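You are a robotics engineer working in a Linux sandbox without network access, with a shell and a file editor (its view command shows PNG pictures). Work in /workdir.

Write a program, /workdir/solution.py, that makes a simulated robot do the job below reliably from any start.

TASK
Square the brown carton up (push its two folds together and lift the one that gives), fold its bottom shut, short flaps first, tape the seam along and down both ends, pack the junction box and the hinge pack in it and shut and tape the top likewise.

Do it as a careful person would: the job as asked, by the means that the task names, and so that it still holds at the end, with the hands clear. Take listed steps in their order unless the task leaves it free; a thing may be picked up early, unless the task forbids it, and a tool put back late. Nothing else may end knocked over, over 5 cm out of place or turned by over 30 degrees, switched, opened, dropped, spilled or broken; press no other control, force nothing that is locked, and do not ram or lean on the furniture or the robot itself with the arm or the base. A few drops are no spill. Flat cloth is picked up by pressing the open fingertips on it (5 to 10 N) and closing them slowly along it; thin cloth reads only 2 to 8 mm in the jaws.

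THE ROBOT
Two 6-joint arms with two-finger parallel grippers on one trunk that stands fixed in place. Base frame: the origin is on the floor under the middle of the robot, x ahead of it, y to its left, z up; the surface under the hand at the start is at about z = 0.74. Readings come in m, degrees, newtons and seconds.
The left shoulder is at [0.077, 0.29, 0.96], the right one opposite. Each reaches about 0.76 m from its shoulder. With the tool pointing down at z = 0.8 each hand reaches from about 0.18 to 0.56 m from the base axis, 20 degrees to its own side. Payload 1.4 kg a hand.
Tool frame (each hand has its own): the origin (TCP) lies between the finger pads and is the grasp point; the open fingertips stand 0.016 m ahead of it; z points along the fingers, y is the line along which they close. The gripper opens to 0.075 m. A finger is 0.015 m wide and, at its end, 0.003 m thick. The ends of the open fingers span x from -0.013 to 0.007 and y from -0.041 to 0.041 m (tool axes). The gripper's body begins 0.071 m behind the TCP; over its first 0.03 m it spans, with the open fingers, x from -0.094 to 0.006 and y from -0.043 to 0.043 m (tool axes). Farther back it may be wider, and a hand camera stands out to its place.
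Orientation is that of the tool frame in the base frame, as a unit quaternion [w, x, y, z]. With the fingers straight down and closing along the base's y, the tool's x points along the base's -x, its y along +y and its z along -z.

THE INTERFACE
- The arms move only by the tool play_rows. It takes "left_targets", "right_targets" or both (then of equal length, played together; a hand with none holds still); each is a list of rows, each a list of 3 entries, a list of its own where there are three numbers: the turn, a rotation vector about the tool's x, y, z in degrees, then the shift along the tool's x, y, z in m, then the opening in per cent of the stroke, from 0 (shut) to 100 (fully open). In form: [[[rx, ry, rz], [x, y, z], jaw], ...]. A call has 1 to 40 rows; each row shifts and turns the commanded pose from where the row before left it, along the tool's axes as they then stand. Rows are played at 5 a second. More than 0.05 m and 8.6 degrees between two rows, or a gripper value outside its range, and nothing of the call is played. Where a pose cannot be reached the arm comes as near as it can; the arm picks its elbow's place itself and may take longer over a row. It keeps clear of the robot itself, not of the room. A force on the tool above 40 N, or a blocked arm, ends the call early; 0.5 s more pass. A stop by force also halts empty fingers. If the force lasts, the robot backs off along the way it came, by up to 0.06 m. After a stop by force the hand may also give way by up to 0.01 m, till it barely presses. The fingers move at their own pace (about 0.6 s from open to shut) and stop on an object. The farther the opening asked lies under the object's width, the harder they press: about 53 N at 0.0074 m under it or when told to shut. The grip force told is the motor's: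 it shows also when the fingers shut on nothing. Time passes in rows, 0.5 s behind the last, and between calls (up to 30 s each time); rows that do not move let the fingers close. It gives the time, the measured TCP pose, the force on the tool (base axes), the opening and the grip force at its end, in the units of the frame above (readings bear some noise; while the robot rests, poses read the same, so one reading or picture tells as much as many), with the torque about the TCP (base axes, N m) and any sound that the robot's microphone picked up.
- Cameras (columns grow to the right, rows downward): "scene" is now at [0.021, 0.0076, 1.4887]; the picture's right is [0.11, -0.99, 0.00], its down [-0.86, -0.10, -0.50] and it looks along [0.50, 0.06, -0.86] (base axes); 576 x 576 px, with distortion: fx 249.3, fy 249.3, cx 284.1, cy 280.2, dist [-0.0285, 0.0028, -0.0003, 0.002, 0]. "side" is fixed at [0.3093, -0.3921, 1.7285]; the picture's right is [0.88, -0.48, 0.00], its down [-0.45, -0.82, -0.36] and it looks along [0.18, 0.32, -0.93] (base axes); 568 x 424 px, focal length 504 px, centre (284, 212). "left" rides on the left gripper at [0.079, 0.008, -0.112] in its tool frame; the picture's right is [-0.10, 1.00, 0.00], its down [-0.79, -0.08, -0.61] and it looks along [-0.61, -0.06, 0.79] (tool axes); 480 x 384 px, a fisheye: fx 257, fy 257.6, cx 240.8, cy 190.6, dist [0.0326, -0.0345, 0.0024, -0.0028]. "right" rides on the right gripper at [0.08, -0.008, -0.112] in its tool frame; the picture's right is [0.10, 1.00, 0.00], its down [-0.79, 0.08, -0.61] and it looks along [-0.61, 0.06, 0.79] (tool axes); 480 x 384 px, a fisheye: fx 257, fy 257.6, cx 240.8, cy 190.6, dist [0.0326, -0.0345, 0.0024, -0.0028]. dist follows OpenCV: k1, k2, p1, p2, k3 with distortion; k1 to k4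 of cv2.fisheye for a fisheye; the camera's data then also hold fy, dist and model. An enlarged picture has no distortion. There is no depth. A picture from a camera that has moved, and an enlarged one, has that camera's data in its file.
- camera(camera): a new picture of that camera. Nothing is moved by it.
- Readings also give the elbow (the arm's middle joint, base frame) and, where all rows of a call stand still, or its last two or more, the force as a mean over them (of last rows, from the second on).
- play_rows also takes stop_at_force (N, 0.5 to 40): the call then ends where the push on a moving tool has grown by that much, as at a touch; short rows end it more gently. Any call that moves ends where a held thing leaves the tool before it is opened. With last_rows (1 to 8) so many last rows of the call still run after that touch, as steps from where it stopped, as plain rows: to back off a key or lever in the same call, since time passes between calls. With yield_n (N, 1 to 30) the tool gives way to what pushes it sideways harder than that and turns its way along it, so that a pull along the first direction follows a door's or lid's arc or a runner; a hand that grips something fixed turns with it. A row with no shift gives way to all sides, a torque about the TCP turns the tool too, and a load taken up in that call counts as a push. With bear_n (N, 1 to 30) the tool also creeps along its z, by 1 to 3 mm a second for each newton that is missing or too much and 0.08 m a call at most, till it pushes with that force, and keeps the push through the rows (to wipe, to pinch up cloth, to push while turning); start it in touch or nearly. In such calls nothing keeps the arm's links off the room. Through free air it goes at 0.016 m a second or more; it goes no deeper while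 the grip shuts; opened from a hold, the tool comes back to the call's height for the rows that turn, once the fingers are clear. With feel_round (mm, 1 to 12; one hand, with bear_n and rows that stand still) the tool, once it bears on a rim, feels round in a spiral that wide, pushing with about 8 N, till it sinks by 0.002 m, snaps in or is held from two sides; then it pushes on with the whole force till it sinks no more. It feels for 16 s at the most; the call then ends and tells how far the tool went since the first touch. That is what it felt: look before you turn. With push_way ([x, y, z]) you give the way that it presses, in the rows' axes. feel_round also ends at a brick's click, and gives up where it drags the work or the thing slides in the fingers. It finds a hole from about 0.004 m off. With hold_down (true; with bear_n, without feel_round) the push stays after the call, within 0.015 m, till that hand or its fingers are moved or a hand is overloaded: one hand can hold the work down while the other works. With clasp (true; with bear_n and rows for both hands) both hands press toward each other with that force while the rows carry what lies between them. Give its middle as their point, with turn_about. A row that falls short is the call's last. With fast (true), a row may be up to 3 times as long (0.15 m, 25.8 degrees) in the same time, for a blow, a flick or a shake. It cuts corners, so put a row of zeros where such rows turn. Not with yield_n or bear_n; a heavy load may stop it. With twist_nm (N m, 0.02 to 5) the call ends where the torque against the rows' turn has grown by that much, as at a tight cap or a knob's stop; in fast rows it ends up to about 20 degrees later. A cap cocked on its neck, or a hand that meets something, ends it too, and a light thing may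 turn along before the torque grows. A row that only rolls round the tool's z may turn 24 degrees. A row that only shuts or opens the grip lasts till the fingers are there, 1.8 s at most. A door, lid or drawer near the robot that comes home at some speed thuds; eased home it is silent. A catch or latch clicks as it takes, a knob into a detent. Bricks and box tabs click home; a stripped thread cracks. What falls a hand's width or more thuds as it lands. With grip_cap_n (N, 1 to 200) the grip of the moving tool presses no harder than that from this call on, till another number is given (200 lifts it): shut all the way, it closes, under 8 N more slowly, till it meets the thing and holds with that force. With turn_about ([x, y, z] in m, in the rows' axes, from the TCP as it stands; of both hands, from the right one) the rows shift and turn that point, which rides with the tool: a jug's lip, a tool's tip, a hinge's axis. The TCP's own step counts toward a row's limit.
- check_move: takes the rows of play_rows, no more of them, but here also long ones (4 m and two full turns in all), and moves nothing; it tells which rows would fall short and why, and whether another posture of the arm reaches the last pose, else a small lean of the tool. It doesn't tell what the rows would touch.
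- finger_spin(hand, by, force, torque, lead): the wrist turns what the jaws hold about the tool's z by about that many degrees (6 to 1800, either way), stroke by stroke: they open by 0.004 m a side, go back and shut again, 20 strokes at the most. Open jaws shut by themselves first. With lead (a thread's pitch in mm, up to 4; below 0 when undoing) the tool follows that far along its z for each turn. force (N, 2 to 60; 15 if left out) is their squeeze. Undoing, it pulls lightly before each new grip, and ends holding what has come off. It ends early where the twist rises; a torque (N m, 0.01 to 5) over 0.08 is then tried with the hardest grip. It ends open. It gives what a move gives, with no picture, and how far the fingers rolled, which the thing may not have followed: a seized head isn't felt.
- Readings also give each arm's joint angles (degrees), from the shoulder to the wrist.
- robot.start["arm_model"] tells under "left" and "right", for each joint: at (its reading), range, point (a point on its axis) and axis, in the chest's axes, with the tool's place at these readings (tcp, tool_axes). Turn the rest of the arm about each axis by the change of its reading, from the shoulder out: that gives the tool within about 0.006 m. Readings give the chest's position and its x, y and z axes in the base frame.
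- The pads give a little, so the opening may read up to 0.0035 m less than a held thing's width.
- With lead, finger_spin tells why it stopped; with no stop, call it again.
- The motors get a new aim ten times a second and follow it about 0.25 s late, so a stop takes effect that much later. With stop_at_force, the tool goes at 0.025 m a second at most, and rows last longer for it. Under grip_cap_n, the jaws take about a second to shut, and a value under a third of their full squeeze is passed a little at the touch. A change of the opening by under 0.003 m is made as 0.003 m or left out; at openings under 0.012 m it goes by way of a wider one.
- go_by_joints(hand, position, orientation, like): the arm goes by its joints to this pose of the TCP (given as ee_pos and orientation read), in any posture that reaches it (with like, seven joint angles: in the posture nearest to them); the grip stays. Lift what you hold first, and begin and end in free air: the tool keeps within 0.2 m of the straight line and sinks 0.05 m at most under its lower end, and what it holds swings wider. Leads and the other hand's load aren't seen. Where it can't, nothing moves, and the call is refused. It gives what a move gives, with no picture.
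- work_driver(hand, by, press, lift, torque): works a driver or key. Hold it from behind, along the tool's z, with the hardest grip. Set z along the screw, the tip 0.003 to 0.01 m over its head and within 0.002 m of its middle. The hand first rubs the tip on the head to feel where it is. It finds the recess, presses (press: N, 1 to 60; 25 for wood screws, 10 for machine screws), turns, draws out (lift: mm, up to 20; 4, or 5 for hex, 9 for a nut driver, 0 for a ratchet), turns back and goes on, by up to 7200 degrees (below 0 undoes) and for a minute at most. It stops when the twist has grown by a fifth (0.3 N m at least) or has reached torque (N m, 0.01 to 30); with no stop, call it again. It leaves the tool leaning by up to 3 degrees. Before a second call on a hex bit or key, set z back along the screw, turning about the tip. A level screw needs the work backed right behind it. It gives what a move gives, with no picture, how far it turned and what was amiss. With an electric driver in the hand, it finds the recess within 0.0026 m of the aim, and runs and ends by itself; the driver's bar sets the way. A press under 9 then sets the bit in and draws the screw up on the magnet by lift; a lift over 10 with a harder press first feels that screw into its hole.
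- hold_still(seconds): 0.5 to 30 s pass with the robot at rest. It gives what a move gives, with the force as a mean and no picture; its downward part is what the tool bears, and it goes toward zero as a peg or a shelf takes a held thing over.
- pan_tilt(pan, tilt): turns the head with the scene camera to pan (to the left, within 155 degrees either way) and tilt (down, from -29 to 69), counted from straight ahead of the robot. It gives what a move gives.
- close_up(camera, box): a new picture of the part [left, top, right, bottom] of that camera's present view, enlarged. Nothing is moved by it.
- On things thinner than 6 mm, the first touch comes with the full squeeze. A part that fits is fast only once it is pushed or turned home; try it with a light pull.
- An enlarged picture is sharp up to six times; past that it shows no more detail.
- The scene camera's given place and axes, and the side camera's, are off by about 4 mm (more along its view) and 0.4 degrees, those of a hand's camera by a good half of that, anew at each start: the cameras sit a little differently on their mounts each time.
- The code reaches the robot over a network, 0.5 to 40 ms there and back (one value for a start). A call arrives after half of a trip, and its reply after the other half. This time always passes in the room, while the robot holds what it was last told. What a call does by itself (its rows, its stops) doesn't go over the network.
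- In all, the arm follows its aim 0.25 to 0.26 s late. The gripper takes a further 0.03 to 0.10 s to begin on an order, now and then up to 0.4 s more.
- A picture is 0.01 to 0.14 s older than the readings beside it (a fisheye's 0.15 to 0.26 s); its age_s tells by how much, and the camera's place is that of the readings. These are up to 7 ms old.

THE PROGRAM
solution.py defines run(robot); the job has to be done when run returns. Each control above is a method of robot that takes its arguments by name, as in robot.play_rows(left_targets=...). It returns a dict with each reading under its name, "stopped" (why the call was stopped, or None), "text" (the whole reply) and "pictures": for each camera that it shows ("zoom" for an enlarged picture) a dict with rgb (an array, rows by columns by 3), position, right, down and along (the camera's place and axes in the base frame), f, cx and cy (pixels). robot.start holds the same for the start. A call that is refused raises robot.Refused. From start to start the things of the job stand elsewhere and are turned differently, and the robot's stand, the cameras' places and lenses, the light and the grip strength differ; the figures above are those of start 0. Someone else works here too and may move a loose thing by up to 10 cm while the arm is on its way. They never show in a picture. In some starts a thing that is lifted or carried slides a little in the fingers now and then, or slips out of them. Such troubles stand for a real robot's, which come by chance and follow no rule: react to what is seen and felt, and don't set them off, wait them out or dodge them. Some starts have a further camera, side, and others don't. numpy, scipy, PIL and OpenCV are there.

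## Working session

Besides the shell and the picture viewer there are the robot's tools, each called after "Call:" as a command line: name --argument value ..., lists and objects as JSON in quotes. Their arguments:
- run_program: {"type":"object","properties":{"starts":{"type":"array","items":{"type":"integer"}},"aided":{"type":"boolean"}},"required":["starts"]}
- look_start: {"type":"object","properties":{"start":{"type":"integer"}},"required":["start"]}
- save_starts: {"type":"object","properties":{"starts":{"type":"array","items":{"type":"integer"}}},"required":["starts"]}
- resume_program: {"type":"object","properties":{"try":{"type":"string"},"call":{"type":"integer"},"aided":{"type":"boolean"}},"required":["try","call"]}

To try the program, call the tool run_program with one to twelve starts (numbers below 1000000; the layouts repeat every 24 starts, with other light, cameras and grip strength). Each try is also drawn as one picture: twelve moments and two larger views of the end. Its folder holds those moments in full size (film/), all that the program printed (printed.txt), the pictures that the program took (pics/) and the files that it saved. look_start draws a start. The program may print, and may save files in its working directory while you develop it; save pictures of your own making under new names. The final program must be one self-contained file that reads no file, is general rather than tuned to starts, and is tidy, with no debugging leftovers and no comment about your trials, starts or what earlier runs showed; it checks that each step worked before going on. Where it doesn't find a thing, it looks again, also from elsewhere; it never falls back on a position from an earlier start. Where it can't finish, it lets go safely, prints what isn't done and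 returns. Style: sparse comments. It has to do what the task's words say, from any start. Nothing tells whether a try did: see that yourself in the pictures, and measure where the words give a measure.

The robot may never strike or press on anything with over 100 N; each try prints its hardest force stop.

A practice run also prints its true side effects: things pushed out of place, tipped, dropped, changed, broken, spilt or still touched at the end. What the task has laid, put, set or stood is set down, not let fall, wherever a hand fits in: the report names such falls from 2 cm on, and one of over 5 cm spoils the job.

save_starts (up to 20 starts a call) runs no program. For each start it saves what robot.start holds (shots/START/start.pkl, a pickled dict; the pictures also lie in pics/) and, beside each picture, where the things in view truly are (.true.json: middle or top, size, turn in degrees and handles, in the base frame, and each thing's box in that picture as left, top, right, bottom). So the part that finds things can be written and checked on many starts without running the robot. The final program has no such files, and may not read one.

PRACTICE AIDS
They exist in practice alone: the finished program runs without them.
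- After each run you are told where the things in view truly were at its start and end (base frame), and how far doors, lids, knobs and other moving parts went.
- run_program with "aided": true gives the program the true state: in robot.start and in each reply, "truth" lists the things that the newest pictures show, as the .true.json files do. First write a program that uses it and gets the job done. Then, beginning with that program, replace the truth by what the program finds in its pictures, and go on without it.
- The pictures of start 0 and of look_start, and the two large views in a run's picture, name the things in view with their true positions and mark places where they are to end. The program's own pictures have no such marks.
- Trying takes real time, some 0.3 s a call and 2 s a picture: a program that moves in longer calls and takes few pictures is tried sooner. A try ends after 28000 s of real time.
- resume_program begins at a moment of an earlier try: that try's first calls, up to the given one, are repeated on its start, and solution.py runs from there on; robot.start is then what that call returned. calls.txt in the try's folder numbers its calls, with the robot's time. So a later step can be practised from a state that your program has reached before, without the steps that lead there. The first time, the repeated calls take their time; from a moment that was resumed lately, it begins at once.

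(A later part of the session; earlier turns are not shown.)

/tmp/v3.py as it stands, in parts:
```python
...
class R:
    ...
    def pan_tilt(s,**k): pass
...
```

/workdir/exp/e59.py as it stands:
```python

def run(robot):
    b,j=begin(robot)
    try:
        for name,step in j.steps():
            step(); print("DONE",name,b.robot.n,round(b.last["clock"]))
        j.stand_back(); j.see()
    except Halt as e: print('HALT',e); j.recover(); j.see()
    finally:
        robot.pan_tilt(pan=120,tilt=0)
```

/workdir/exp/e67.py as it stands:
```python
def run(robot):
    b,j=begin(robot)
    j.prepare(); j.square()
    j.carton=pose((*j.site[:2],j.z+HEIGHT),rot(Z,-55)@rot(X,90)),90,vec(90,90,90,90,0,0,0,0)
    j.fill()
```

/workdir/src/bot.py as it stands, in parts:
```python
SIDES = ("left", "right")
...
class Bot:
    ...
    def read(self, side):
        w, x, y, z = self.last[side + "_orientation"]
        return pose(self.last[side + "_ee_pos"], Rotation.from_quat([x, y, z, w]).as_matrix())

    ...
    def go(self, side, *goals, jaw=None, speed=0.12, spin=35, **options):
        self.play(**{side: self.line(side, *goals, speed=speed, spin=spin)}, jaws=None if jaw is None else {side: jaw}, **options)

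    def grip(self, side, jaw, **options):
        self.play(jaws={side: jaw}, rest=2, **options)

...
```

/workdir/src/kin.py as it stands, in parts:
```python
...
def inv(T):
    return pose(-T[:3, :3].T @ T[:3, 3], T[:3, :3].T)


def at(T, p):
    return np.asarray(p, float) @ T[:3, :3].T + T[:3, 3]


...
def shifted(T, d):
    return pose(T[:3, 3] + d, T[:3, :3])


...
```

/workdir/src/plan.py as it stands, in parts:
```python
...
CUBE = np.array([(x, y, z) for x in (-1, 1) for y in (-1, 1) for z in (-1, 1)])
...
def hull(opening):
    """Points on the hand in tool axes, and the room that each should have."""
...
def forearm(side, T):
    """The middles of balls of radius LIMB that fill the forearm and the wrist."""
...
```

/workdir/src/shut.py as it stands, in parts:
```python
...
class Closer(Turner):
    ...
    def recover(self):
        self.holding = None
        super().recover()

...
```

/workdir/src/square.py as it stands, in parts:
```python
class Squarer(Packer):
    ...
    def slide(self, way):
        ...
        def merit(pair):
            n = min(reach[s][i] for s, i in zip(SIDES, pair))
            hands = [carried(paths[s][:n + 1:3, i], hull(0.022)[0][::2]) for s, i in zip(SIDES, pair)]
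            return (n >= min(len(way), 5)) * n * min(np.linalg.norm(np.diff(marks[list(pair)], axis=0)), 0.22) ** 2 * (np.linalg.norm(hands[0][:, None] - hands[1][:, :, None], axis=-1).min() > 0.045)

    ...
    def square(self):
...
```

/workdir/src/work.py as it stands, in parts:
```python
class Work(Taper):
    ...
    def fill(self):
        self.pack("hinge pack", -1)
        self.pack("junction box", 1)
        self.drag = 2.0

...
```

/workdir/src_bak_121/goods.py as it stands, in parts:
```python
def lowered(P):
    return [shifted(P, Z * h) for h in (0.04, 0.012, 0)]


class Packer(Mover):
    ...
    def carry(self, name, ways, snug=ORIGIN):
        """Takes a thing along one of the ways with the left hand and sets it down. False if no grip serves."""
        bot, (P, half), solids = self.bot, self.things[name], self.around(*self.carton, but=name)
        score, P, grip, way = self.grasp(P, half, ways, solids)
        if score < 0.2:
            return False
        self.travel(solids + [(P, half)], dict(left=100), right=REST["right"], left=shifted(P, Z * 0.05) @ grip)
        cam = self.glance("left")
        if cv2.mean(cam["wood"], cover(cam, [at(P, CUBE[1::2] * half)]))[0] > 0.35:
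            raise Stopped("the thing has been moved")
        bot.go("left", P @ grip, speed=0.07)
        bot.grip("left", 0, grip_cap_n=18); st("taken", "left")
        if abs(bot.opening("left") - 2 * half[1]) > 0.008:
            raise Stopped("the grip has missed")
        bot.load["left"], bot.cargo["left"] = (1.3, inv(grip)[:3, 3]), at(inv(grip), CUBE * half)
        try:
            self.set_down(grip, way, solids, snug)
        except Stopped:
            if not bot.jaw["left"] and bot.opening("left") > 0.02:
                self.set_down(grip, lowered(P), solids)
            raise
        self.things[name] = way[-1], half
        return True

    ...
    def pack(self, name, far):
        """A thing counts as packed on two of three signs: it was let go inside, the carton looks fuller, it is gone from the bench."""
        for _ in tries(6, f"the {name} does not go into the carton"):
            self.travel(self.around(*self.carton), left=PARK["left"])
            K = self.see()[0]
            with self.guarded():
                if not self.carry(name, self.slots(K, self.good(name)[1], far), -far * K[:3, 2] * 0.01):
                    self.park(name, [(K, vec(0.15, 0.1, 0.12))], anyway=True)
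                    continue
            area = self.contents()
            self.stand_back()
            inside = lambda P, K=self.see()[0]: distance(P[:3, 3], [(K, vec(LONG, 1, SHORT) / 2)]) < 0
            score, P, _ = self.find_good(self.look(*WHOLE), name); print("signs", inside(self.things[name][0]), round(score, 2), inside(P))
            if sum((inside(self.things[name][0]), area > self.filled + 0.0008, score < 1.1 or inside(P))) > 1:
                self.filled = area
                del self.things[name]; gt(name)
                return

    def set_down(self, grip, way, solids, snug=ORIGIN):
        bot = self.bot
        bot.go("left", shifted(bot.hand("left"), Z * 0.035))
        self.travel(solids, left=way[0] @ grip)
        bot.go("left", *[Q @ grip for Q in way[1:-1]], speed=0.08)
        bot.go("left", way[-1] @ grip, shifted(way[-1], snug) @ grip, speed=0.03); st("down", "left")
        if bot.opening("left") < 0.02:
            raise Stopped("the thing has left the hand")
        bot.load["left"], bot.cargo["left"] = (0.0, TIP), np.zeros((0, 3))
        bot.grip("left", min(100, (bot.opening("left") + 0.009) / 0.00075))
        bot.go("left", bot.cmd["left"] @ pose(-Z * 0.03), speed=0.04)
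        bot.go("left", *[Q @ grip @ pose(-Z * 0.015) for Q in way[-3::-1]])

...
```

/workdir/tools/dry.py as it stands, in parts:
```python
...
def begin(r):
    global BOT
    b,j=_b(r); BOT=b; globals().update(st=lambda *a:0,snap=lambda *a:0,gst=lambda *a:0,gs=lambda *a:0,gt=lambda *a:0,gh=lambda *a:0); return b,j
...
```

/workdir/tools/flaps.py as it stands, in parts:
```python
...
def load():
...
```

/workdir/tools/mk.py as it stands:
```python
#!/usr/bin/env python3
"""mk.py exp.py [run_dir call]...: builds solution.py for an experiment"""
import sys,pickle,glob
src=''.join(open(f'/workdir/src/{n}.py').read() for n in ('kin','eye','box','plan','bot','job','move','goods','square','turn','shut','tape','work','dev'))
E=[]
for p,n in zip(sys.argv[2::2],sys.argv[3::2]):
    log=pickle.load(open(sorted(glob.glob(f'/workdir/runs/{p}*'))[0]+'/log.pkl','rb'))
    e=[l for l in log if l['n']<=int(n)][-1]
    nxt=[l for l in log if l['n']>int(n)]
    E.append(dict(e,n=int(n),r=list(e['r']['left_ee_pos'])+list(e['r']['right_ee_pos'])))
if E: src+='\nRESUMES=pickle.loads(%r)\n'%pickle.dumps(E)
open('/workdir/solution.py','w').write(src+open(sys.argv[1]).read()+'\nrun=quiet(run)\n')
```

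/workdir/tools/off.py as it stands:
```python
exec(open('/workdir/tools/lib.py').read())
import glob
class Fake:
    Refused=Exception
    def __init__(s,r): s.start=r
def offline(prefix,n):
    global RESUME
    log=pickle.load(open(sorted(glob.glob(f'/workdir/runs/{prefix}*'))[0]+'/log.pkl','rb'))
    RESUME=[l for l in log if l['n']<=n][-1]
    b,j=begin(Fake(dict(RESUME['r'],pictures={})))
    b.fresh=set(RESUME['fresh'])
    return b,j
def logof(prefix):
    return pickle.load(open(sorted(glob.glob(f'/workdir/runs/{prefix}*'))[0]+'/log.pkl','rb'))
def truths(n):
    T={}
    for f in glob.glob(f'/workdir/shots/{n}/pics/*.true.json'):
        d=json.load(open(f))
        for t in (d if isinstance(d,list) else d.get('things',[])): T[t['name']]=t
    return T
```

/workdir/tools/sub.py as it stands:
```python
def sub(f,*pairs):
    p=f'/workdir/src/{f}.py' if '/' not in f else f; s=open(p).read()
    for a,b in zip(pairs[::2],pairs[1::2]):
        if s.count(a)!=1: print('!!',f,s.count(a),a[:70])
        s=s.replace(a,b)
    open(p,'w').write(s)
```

```bash
cd /workdir; python3 - <<'E'
exec(open('tools/sub.py').read())
sub('/workdir/src/goods.py','''        bot.go("left", way[-1] @ grip, shifted(way[-1], snug) @ grip, speed=0.03); st''','''        bot.go("left", *[shifted(way[-1], snug + Z * h) @ grip for h in (way[-2][2, 3] - way[-1][2, 3], 0)], speed=0.03); st''',
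'-far * K[:3, 2] * 0.01)','K[:3, :3] @ (-0.005, 0, -0.013 * far))',
'self.set_down(grip, way, solids, snug)','self.set_down(name, grip, way, solids, snug)','self.set_down(grip, lowered(P), solids)','self.set_down(name, grip, lowered(P), solids)',
'def set_down(self, grip,','def set_down(self, name, grip,','''        self.things[name] = way[-1], half
        return True''','''        return True''',
'''        bot.grip("left", min(100,''','''        self.things[name] = way[-1], self.things[name][1]
        bot.grip("left", min(100,''')
sub('/workdir/src/square.py','''axis=-1).min() > 0.045)''','''axis=-1).min() > 0.06)''')
E
cat exp/e65.py; grep -n "DONE turn" runs/123_start{90,80,78,77}/out.txt; python3 - <<'E'
exec(open('/workdir/tools/data.py').read())
for run,a,c in (('123_start80',75,84),):
  for e in logof(run):
    if a<=e['n']<=c and any('out of' in k for k in e['r']):
        r=e['r']; b,j=offline(run,e['n'])
        T={s:b.read(s) for s in SIDES}; P={s:(at(T[s],hull(0.022)[0]),forearm(s,T[s])) for s in SIDES}
        print(e['n'],[T[s][:3,3] for s in SIDES],[np.linalg.norm(a[:,None]-b,axis=-1).min().round(3) for a in P['left'] for b in P['right']])
        T={s:np.array(e['cmd'][s]) for s in SIDES}; P={s:(at(T[s],hull(0.022)[0]),forearm(s,T[s])) for s in SIDES}
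        print(e['n'],[T[s][:3,3] for s in SIDES],[np.linalg.norm(a[:,None]-b,axis=-1).min().round(3) for a in P['left'] for b in P['right']])
E
```

```text
def run(robot):
    b,j=begin(robot)
    try:
        j.see(); j.inside()
        j.pack("hinge pack", -1); j.inside()
        j.pack("junction box", 1); j.inside()
    except Halt as e: print('HALT',e); j.recover(); j.inside()
    robot.pan_tilt(pan=120,tilt=0)
runs/123_start90/out.txt:175:DONE turn the carton over 365 614
runs/123_start80/out.txt:191:DONE turn the carton over 394 694
runs/123_start78/out.txt:192:DONE turn the carton over 388 713
runs/123_start77/out.txt:167:DONE turn the carton over 350 594
76 [array([0.2975, 0.0874, 0.7559]), array([0.5182, 0.081 , 0.7626])] [np.float64(0.057), np.float64(0.115), np.float64(0.103), np.float64(0.117)]
76 [array([0.3378, 0.1412, 0.7476]), array([ 0.4517, -0.07  ,  0.7118])] [np.float64(0.107), np.float64(0.155), np.float64(0.164), np.float64(0.191)]
84 [array([0.2965, 0.0856, 0.7562]), array([0.5178, 0.0841, 0.7618])] [np.float64(0.053), np.float64(0.12), np.float64(0.112), np.float64(0.118)]
84 [array([0.3378, 0.1416, 0.7476]), array([ 0.4519, -0.0695,  0.7118])] [np.float64(0.107), np.float64(0.155), np.float64(0.164), np.float64(0.191)]
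```

```bash
cd /workdir; sed -i 's/axis=-1).min() > 0.06)/axis=-1).min() > 0.075)/' src/square.py; cat > exp/e65.py <<'E'
def run(robot):
    b,j=begin(robot)
    if not hasattr(j,'outline'): j.outline=at(j.bench,(CUBE+(1,-1,0))*(0.3,0.55,0)+(0.005,-0.005,0))
    try:
        j.fill()
    except Halt as e: print('HALT',e); j.recover()
    robot.pan_tilt(pan=120,tilt=0)
E
python3 tools/mk.py exp/e65.py 123_start90 365 123_start80 394 123_start78 388 123_start77 350
```

```text
(no output)
```

Call:
resume_program --try "123_start90" --call 365 --aided true

```text
start 90: the program ran to its end; ended at 695 s after 39 calls; force stops 0; side effects: none; picture: runs/124_start90/film.png
truly, at the start (base frame, m): brown carton middle [0.486, -0.175, 0.736], turned -71.0 degrees; junction box middle [0.468, 0.012, 0.755], turned 3.0 degrees; brown carton inside top [0.449, -0.188, 0.807], turned -71.0 degrees; hinge pack middle [0.617, 0.016, 0.751], turned 113.0 degrees; brown carton left bottom flap middle [0.403, -0.171, 0.742], turned to 0.0 degrees (shut 90.0, open 0.0); brown carton front bottom flap middle [0.409, -0.201, 0.736], turned to 0.0 degrees (shut 90.0, open 0.0); brown carton back bottom flap middle [0.454, -0.333, 0.745], turned to 0.0 degrees (shut 90.0, open 0.0); brown carton left wall middle [0.476, -0.146, 0.742], turned to 2.0 degrees (shut 90.0, open 0.0); brown carton back wall middle [0.531, -0.307, 0.745], turned to 178.0 degrees (shut 90.0, open 0.0); brown carton left top flap middle [0.55, -0.121, 0.742], turned to 0.0 degrees (shut 90.0, open 0.0); brown carton front top flap middle [0.563, -0.148, 0.736], turned to 0.0 degrees (shut 90.0, open 0.0); brown carton back top flap middle [0.608, -0.281, 0.745], turned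 to 0.0 degrees (shut 90.0, open 0.0); red tape gun middle [0.453, -0.563, 0.763], turned 1.0 degrees
truly, at the end (base frame, m): brown carton middle [0.537, 0.02, 0.781], turned -54.0 degrees; junction box middle [0.489, 0.027, 0.762], turned -56.0 degrees; brown carton inside top [0.479, -0.022, 0.742], turned -54.0 degrees; hinge pack middle [0.427, -0.016, 0.758], turned 128.0 degrees; red tape gun middle [0.452, -0.564, 0.763], turned 0.0 degrees
truly, parts that move: brown carton left bottom flap turns from 90 (shut) to 0 (open) degrees: 0 at the start, 0 to 101.7 on the way, 89.8 at the end; brown carton front bottom flap turns from 90 (shut) to 0 (open) degrees: 0 at the start, -1.2 to 90.4 on the way, 90.2 at the end; brown carton back bottom flap turns from 90 (shut) to 0 (open) degrees: 0 at the start, -32.3 to 90.4 on the way, 90.2 at the end; brown carton left wall turns from 90 (shut) to 0 (open) degrees: 2 at the start, 2 to 135 on the way, 87.5 at the end; brown carton back wall turns from 90 (shut) to 0 (open) degrees: 178 at the start, 45 to 178 on the way, 92.5 at the end; brown carton left top flap turns from 90 (shut) to 0 (open) degrees: 0 at the start, -2.6 to 0.4 on the way, -1.4 at the end; brown carton front top flap turns from 90 (shut) to 0 (open) degrees: 0 at the start, -5.4 to 3.7 on the way, -1.4 at the end; brown carton back top flap turns from 90 (shut) to 0 (open) degrees: 0 at the start, -2.7 to 2.7 on the way, 0.9 at the end
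```

Call:
resume_program --try "123_start77" --call 350 --aided true

```text
start 77: the program ran to its end; ended at 674 s after 39 calls; force stops 0; side effects: none; picture: runs/125_start77/film.png
truly, at the start (base frame, m): brown carton middle [0.451, -0.142, 0.732], turned -101.0 degrees; junction box middle [0.484, 0.085, 0.752], turned 159.0 degrees; brown carton inside top [0.412, -0.134, 0.804], turned -101.0 degrees; hinge pack middle [0.627, 0.098, 0.748], turned -151.0 degrees; brown carton back bottom flap middle [0.343, -0.263, 0.741], turned to 0.0 degrees (shut 90.0, open 0.0); brown carton right bottom flap middle [0.341, -0.293, 0.735], turned to -0.0 degrees (shut 90.0, open 0.0); brown carton back wall middle [0.423, -0.279, 0.741], turned to 178.0 degrees (shut 90.0, open 0.0); brown carton front bottom flap middle [0.371, -0.126, 0.732], turned to 0.0 degrees (shut 90.0, open 0.0); brown carton left bottom flap middle [0.381, -0.097, 0.739], turned to 0.0 degrees (shut 90.0, open 0.0); brown carton left wall middle [0.457, -0.113, 0.739], turned to 2.0 degrees (shut 90.0, open 0.0); brown carton back top flap middle [0.503, -0.295, 0.741], turned to 0.0 degrees (shut 90.0, open 0.0); brown carton front top flap middle [0.531, -0.158, 0.732], turned to 0.0 degrees (shut 90.0, open 0.0); brown carton left top flap middle [0.533, -0.128, 0.739], turned to 0.0 degrees (shut 90.0, open 0.0); red tape gun middle [0.431, -0.527, 0.76], turned -1.0 degrees
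truly, at the end (base frame, m): brown carton middle [0.531, 0.025, 0.778], turned -52.0 degrees; junction box middle [0.482, 0.031, 0.759], turned 126.0 degrees; brown carton inside top [0.475, -0.02, 0.738], turned -52.0 degrees; hinge pack middle [0.42, -0.016, 0.755], turned 128.0 degrees; red tape gun middle [0.439, -0.537, 0.76], turned -2.0 degrees
truly, parts that move: brown carton back bottom flap turns from 90 (shut) to 0 (open) degrees: 0 at the start, -26.6 to 90.4 on the way, 90.2 at the end; brown carton right bottom flap turns from 90 (shut) to 0 (open) degrees: -0 at the start, -0.1 to 152.6 on the way, 89.9 at the end; brown carton back wall turns from 90 (shut) to 0 (open) degrees: 178 at the start, 45 to 178 on the way, 92.2 at the end; brown carton front bottom flap turns from 90 (shut) to 0 (open) degrees: 0 at the start, -0.2 to 90.3 on the way, 90.2 at the end; brown carton left bottom flap turns from 90 (shut) to 0 (open) degrees: 0 at the start, 0 to 98.2 on the way, 89.8 at the end; brown carton left wall turns from 90 (shut) to 0 (open) degrees: 2 at the start, 2 to 135 on the way, 87.8 at the end; brown carton back top flap turns from 90 (shut) to 0 (open) degrees: 0 at the start, -2.7 to 1.8 on the way, 0.5 at the end; brown carton front top flap turns from 90 (shut) to 0 (open) degrees: 0 at the start, -5.1 to 6.2 on the way, -1.4 at the end
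```

```bash
cd /workdir; for d in runs/12[45]_start*; do grep -v "see\|contents" $d/out.txt | cut -c1-150; done
```

```text
grasp 0.46 2 (-0.024, 18, 0)
372 taken K479,-26,781 ypr-55,0,90 a88 f90,90,90,90,1,1,1,-1 L-116,-46,-201 F1,0,1 o50
376 down L-54,-12,36 F-1,0,6 o50
signs True 0.06 False
384 hinge pack -38,-24,39 127.0 0 
grasp 0.44 1 (0, 12, 0)
391 taken L-235,-35,-202 F0,0,1 o54
395 down L-33,-11,-43 F0,-1,3 o54
signs True 0.91 False
403 junction box -37,-19,-37 -56.0 0 
grasp 0.45 2 (-0.024, 18, 0)
357 taken K474,-24,778 ypr-53,0,90 a88 f90,90,90,90,1,1,0,0 L-107,-46,-209 F-1,0,1 o50
361 down L-48,-14,34 F-1,0,5 o50
signs True 0.04 False
369 hinge pack -39,-22,41 127.0 0 
grasp 0.44 1 (0, 12, 0)
376 taken L-220,-39,-213 F0,0,1 o54
380 down L-25,-14,-46 F0,-1,1 o54
signs True 0.56 False
388 junction box -38,-18,-37 126.0 0 
```

```bash
cd /workdir; cat > /tmp/s.py <<'E'
exec(open('/workdir/tools/data.py').read())
for d in sorted(glob.glob('runs/1[012]*_start*'))+sorted(glob.glob('runs/0[789]*_start*')):
    try: L=pickle.load(open(d+'/log.pkl','rb'))
    except Exception: continue
    held=0; takes=0
    for a,e in zip(L,L[1:]):
        if not a['job']: continue
        hold=0.018<a['r']['right_opening']<0.026 and a['jaw']['right']==0
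        if hold:
            if held==0: takes+=1
            held+=e['r']['clock']-a['r']['clock']
            if e['r']['stopped'] and 'right hand): the held' in e['r']['stopped']:
                t=[x['truth'].get('red tape gun') for x in L if x['n']>e['n'] and 'red tape gun' in x['fresh']][:4]
                print(d[5:],e['n'],'take',takes,'held',round(held,1),np.round(e['r']['right_ee_pos'],2),'edge',at(inv(e['job']['bench']),e['r']['right_ee_pos'])[0].round(2) if 'bench' in e['job'] else '', t[-1]['centre'] if t else None)
        else: held=0
E
python3 /tmp/s.py
```

```text
106_start1 370 take 4 held 3.2 [ 0.68 -0.48  0.88] edge 0.16 [0.74, -0.443, 0.77]
106_start3 185 take 1 held 4.6 [ 0.55 -0.53  1.  ] edge 0.21 [0.559, -0.56, 0.762]
106_start3 206 take 2 held 4.8 [ 0.56 -0.59  0.98] edge 0.22 [0.58, -0.576, 0.762]
106_start3 227 take 3 held 4.7 [ 0.58 -0.61  0.99] edge 0.23 [0.593, -0.597, 0.762]
106_start3 248 take 4 held 4.6 [ 0.58 -0.63  0.99] edge 0.23 [0.595, -0.664, 0.762]
107_start3 195 take 1 held 6.2 [ 0.54 -0.53  0.98] edge 0.2 [0.562, -0.521, 0.762]
113_start16 274 take 2 held 11.4 [ 0.47 -0.36  1.17] edge 0.1 None
113_start6 303 take 2 held 4.1 [ 0.41 -0.65  0.9 ] edge 0.17 [0.46, -0.678, 0.773]
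113_start8 242 take 1 held 50.1 [ 0.6  -0.29  1.04] edge 0.26 [0.486, -0.152, 0.772]
117_start16 390 take 7 held 5.1 [ 0.48 -0.66  0.92] edge 0.15 [0.54, -0.649, 0.77]
119_start7 329 take 2 held 11.0 [ 0.4  -0.4   0.96] edge 0.1 [0.422, -0.35, 0.765]
121_start55 674 take 4 held 49.4 [ 0.53 -0.71  1.  ] edge 0.24 [0.48, -0.754, 0.774]
123_start72 268 take 2 held 15.3 [ 0.45 -0.22  1.15] edge 0.16 None
123_start74 458 take 4 held 3.6 [ 0.37 -0.54  0.88] edge 0.17 [0.435, -0.536, 0.769]
123_start77 531 take 4 held 3.9 [ 0.39 -0.55  0.87] edge 0.14 [0.451, -0.564, 0.76]
123_start83 237 take 1 held 49.2 [ 0.33 -0.58  1.12] edge 0.16 [0.394, -0.642, 0.775]
123_start90 310 take 2 held 46.9 [ 0.49 -0.56  1.01] edge 0.24 [0.458, -0.533, 0.763]
```

```bash
cd /workdir; timeout 550 python3 tools/dry.py exp/e67.py 8 14 2>&1 | grep -v "^\[\|^$" | cut -c1-150 | tail -30; python3 tools/mk.py exp/e59.py
```

```text
8 173s cpu 10: spot [0.465 0.01 0.744] [0.465 0.01 0.744] | grasp 0.91 0 (0, 0, 0) | grasp 1.28 0 (0, 6, 0) | slide 16 {'left': ([-0.14, -0.09], 16), 
14 182s cpu 10: spot [ 0.44 -0.06 0.7379] [ 0.475 -0.04 0.7379] | grasp 0.92 0 (0, 0, 0) | grasp 1.02 0 (0, 0, 0) | slide 10 {'left': ([-0.14, -0.09],
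```

```bash
cd /workdir; timeout 550 python3 tools/dry.py exp/e67.py 8 14 2>&1 | grep -o "slide[^|]*"; python3 tools/mk.py exp/e59.py
```

```text
slide 16 {'left': ([-0.14, -0.09], 16), 'right': ([0.1, -0.09], 16)} 
slide 10 {'left': ([-0.14, -0.09], 10), 'right': ([0.0, 0.09], 10)} 
```

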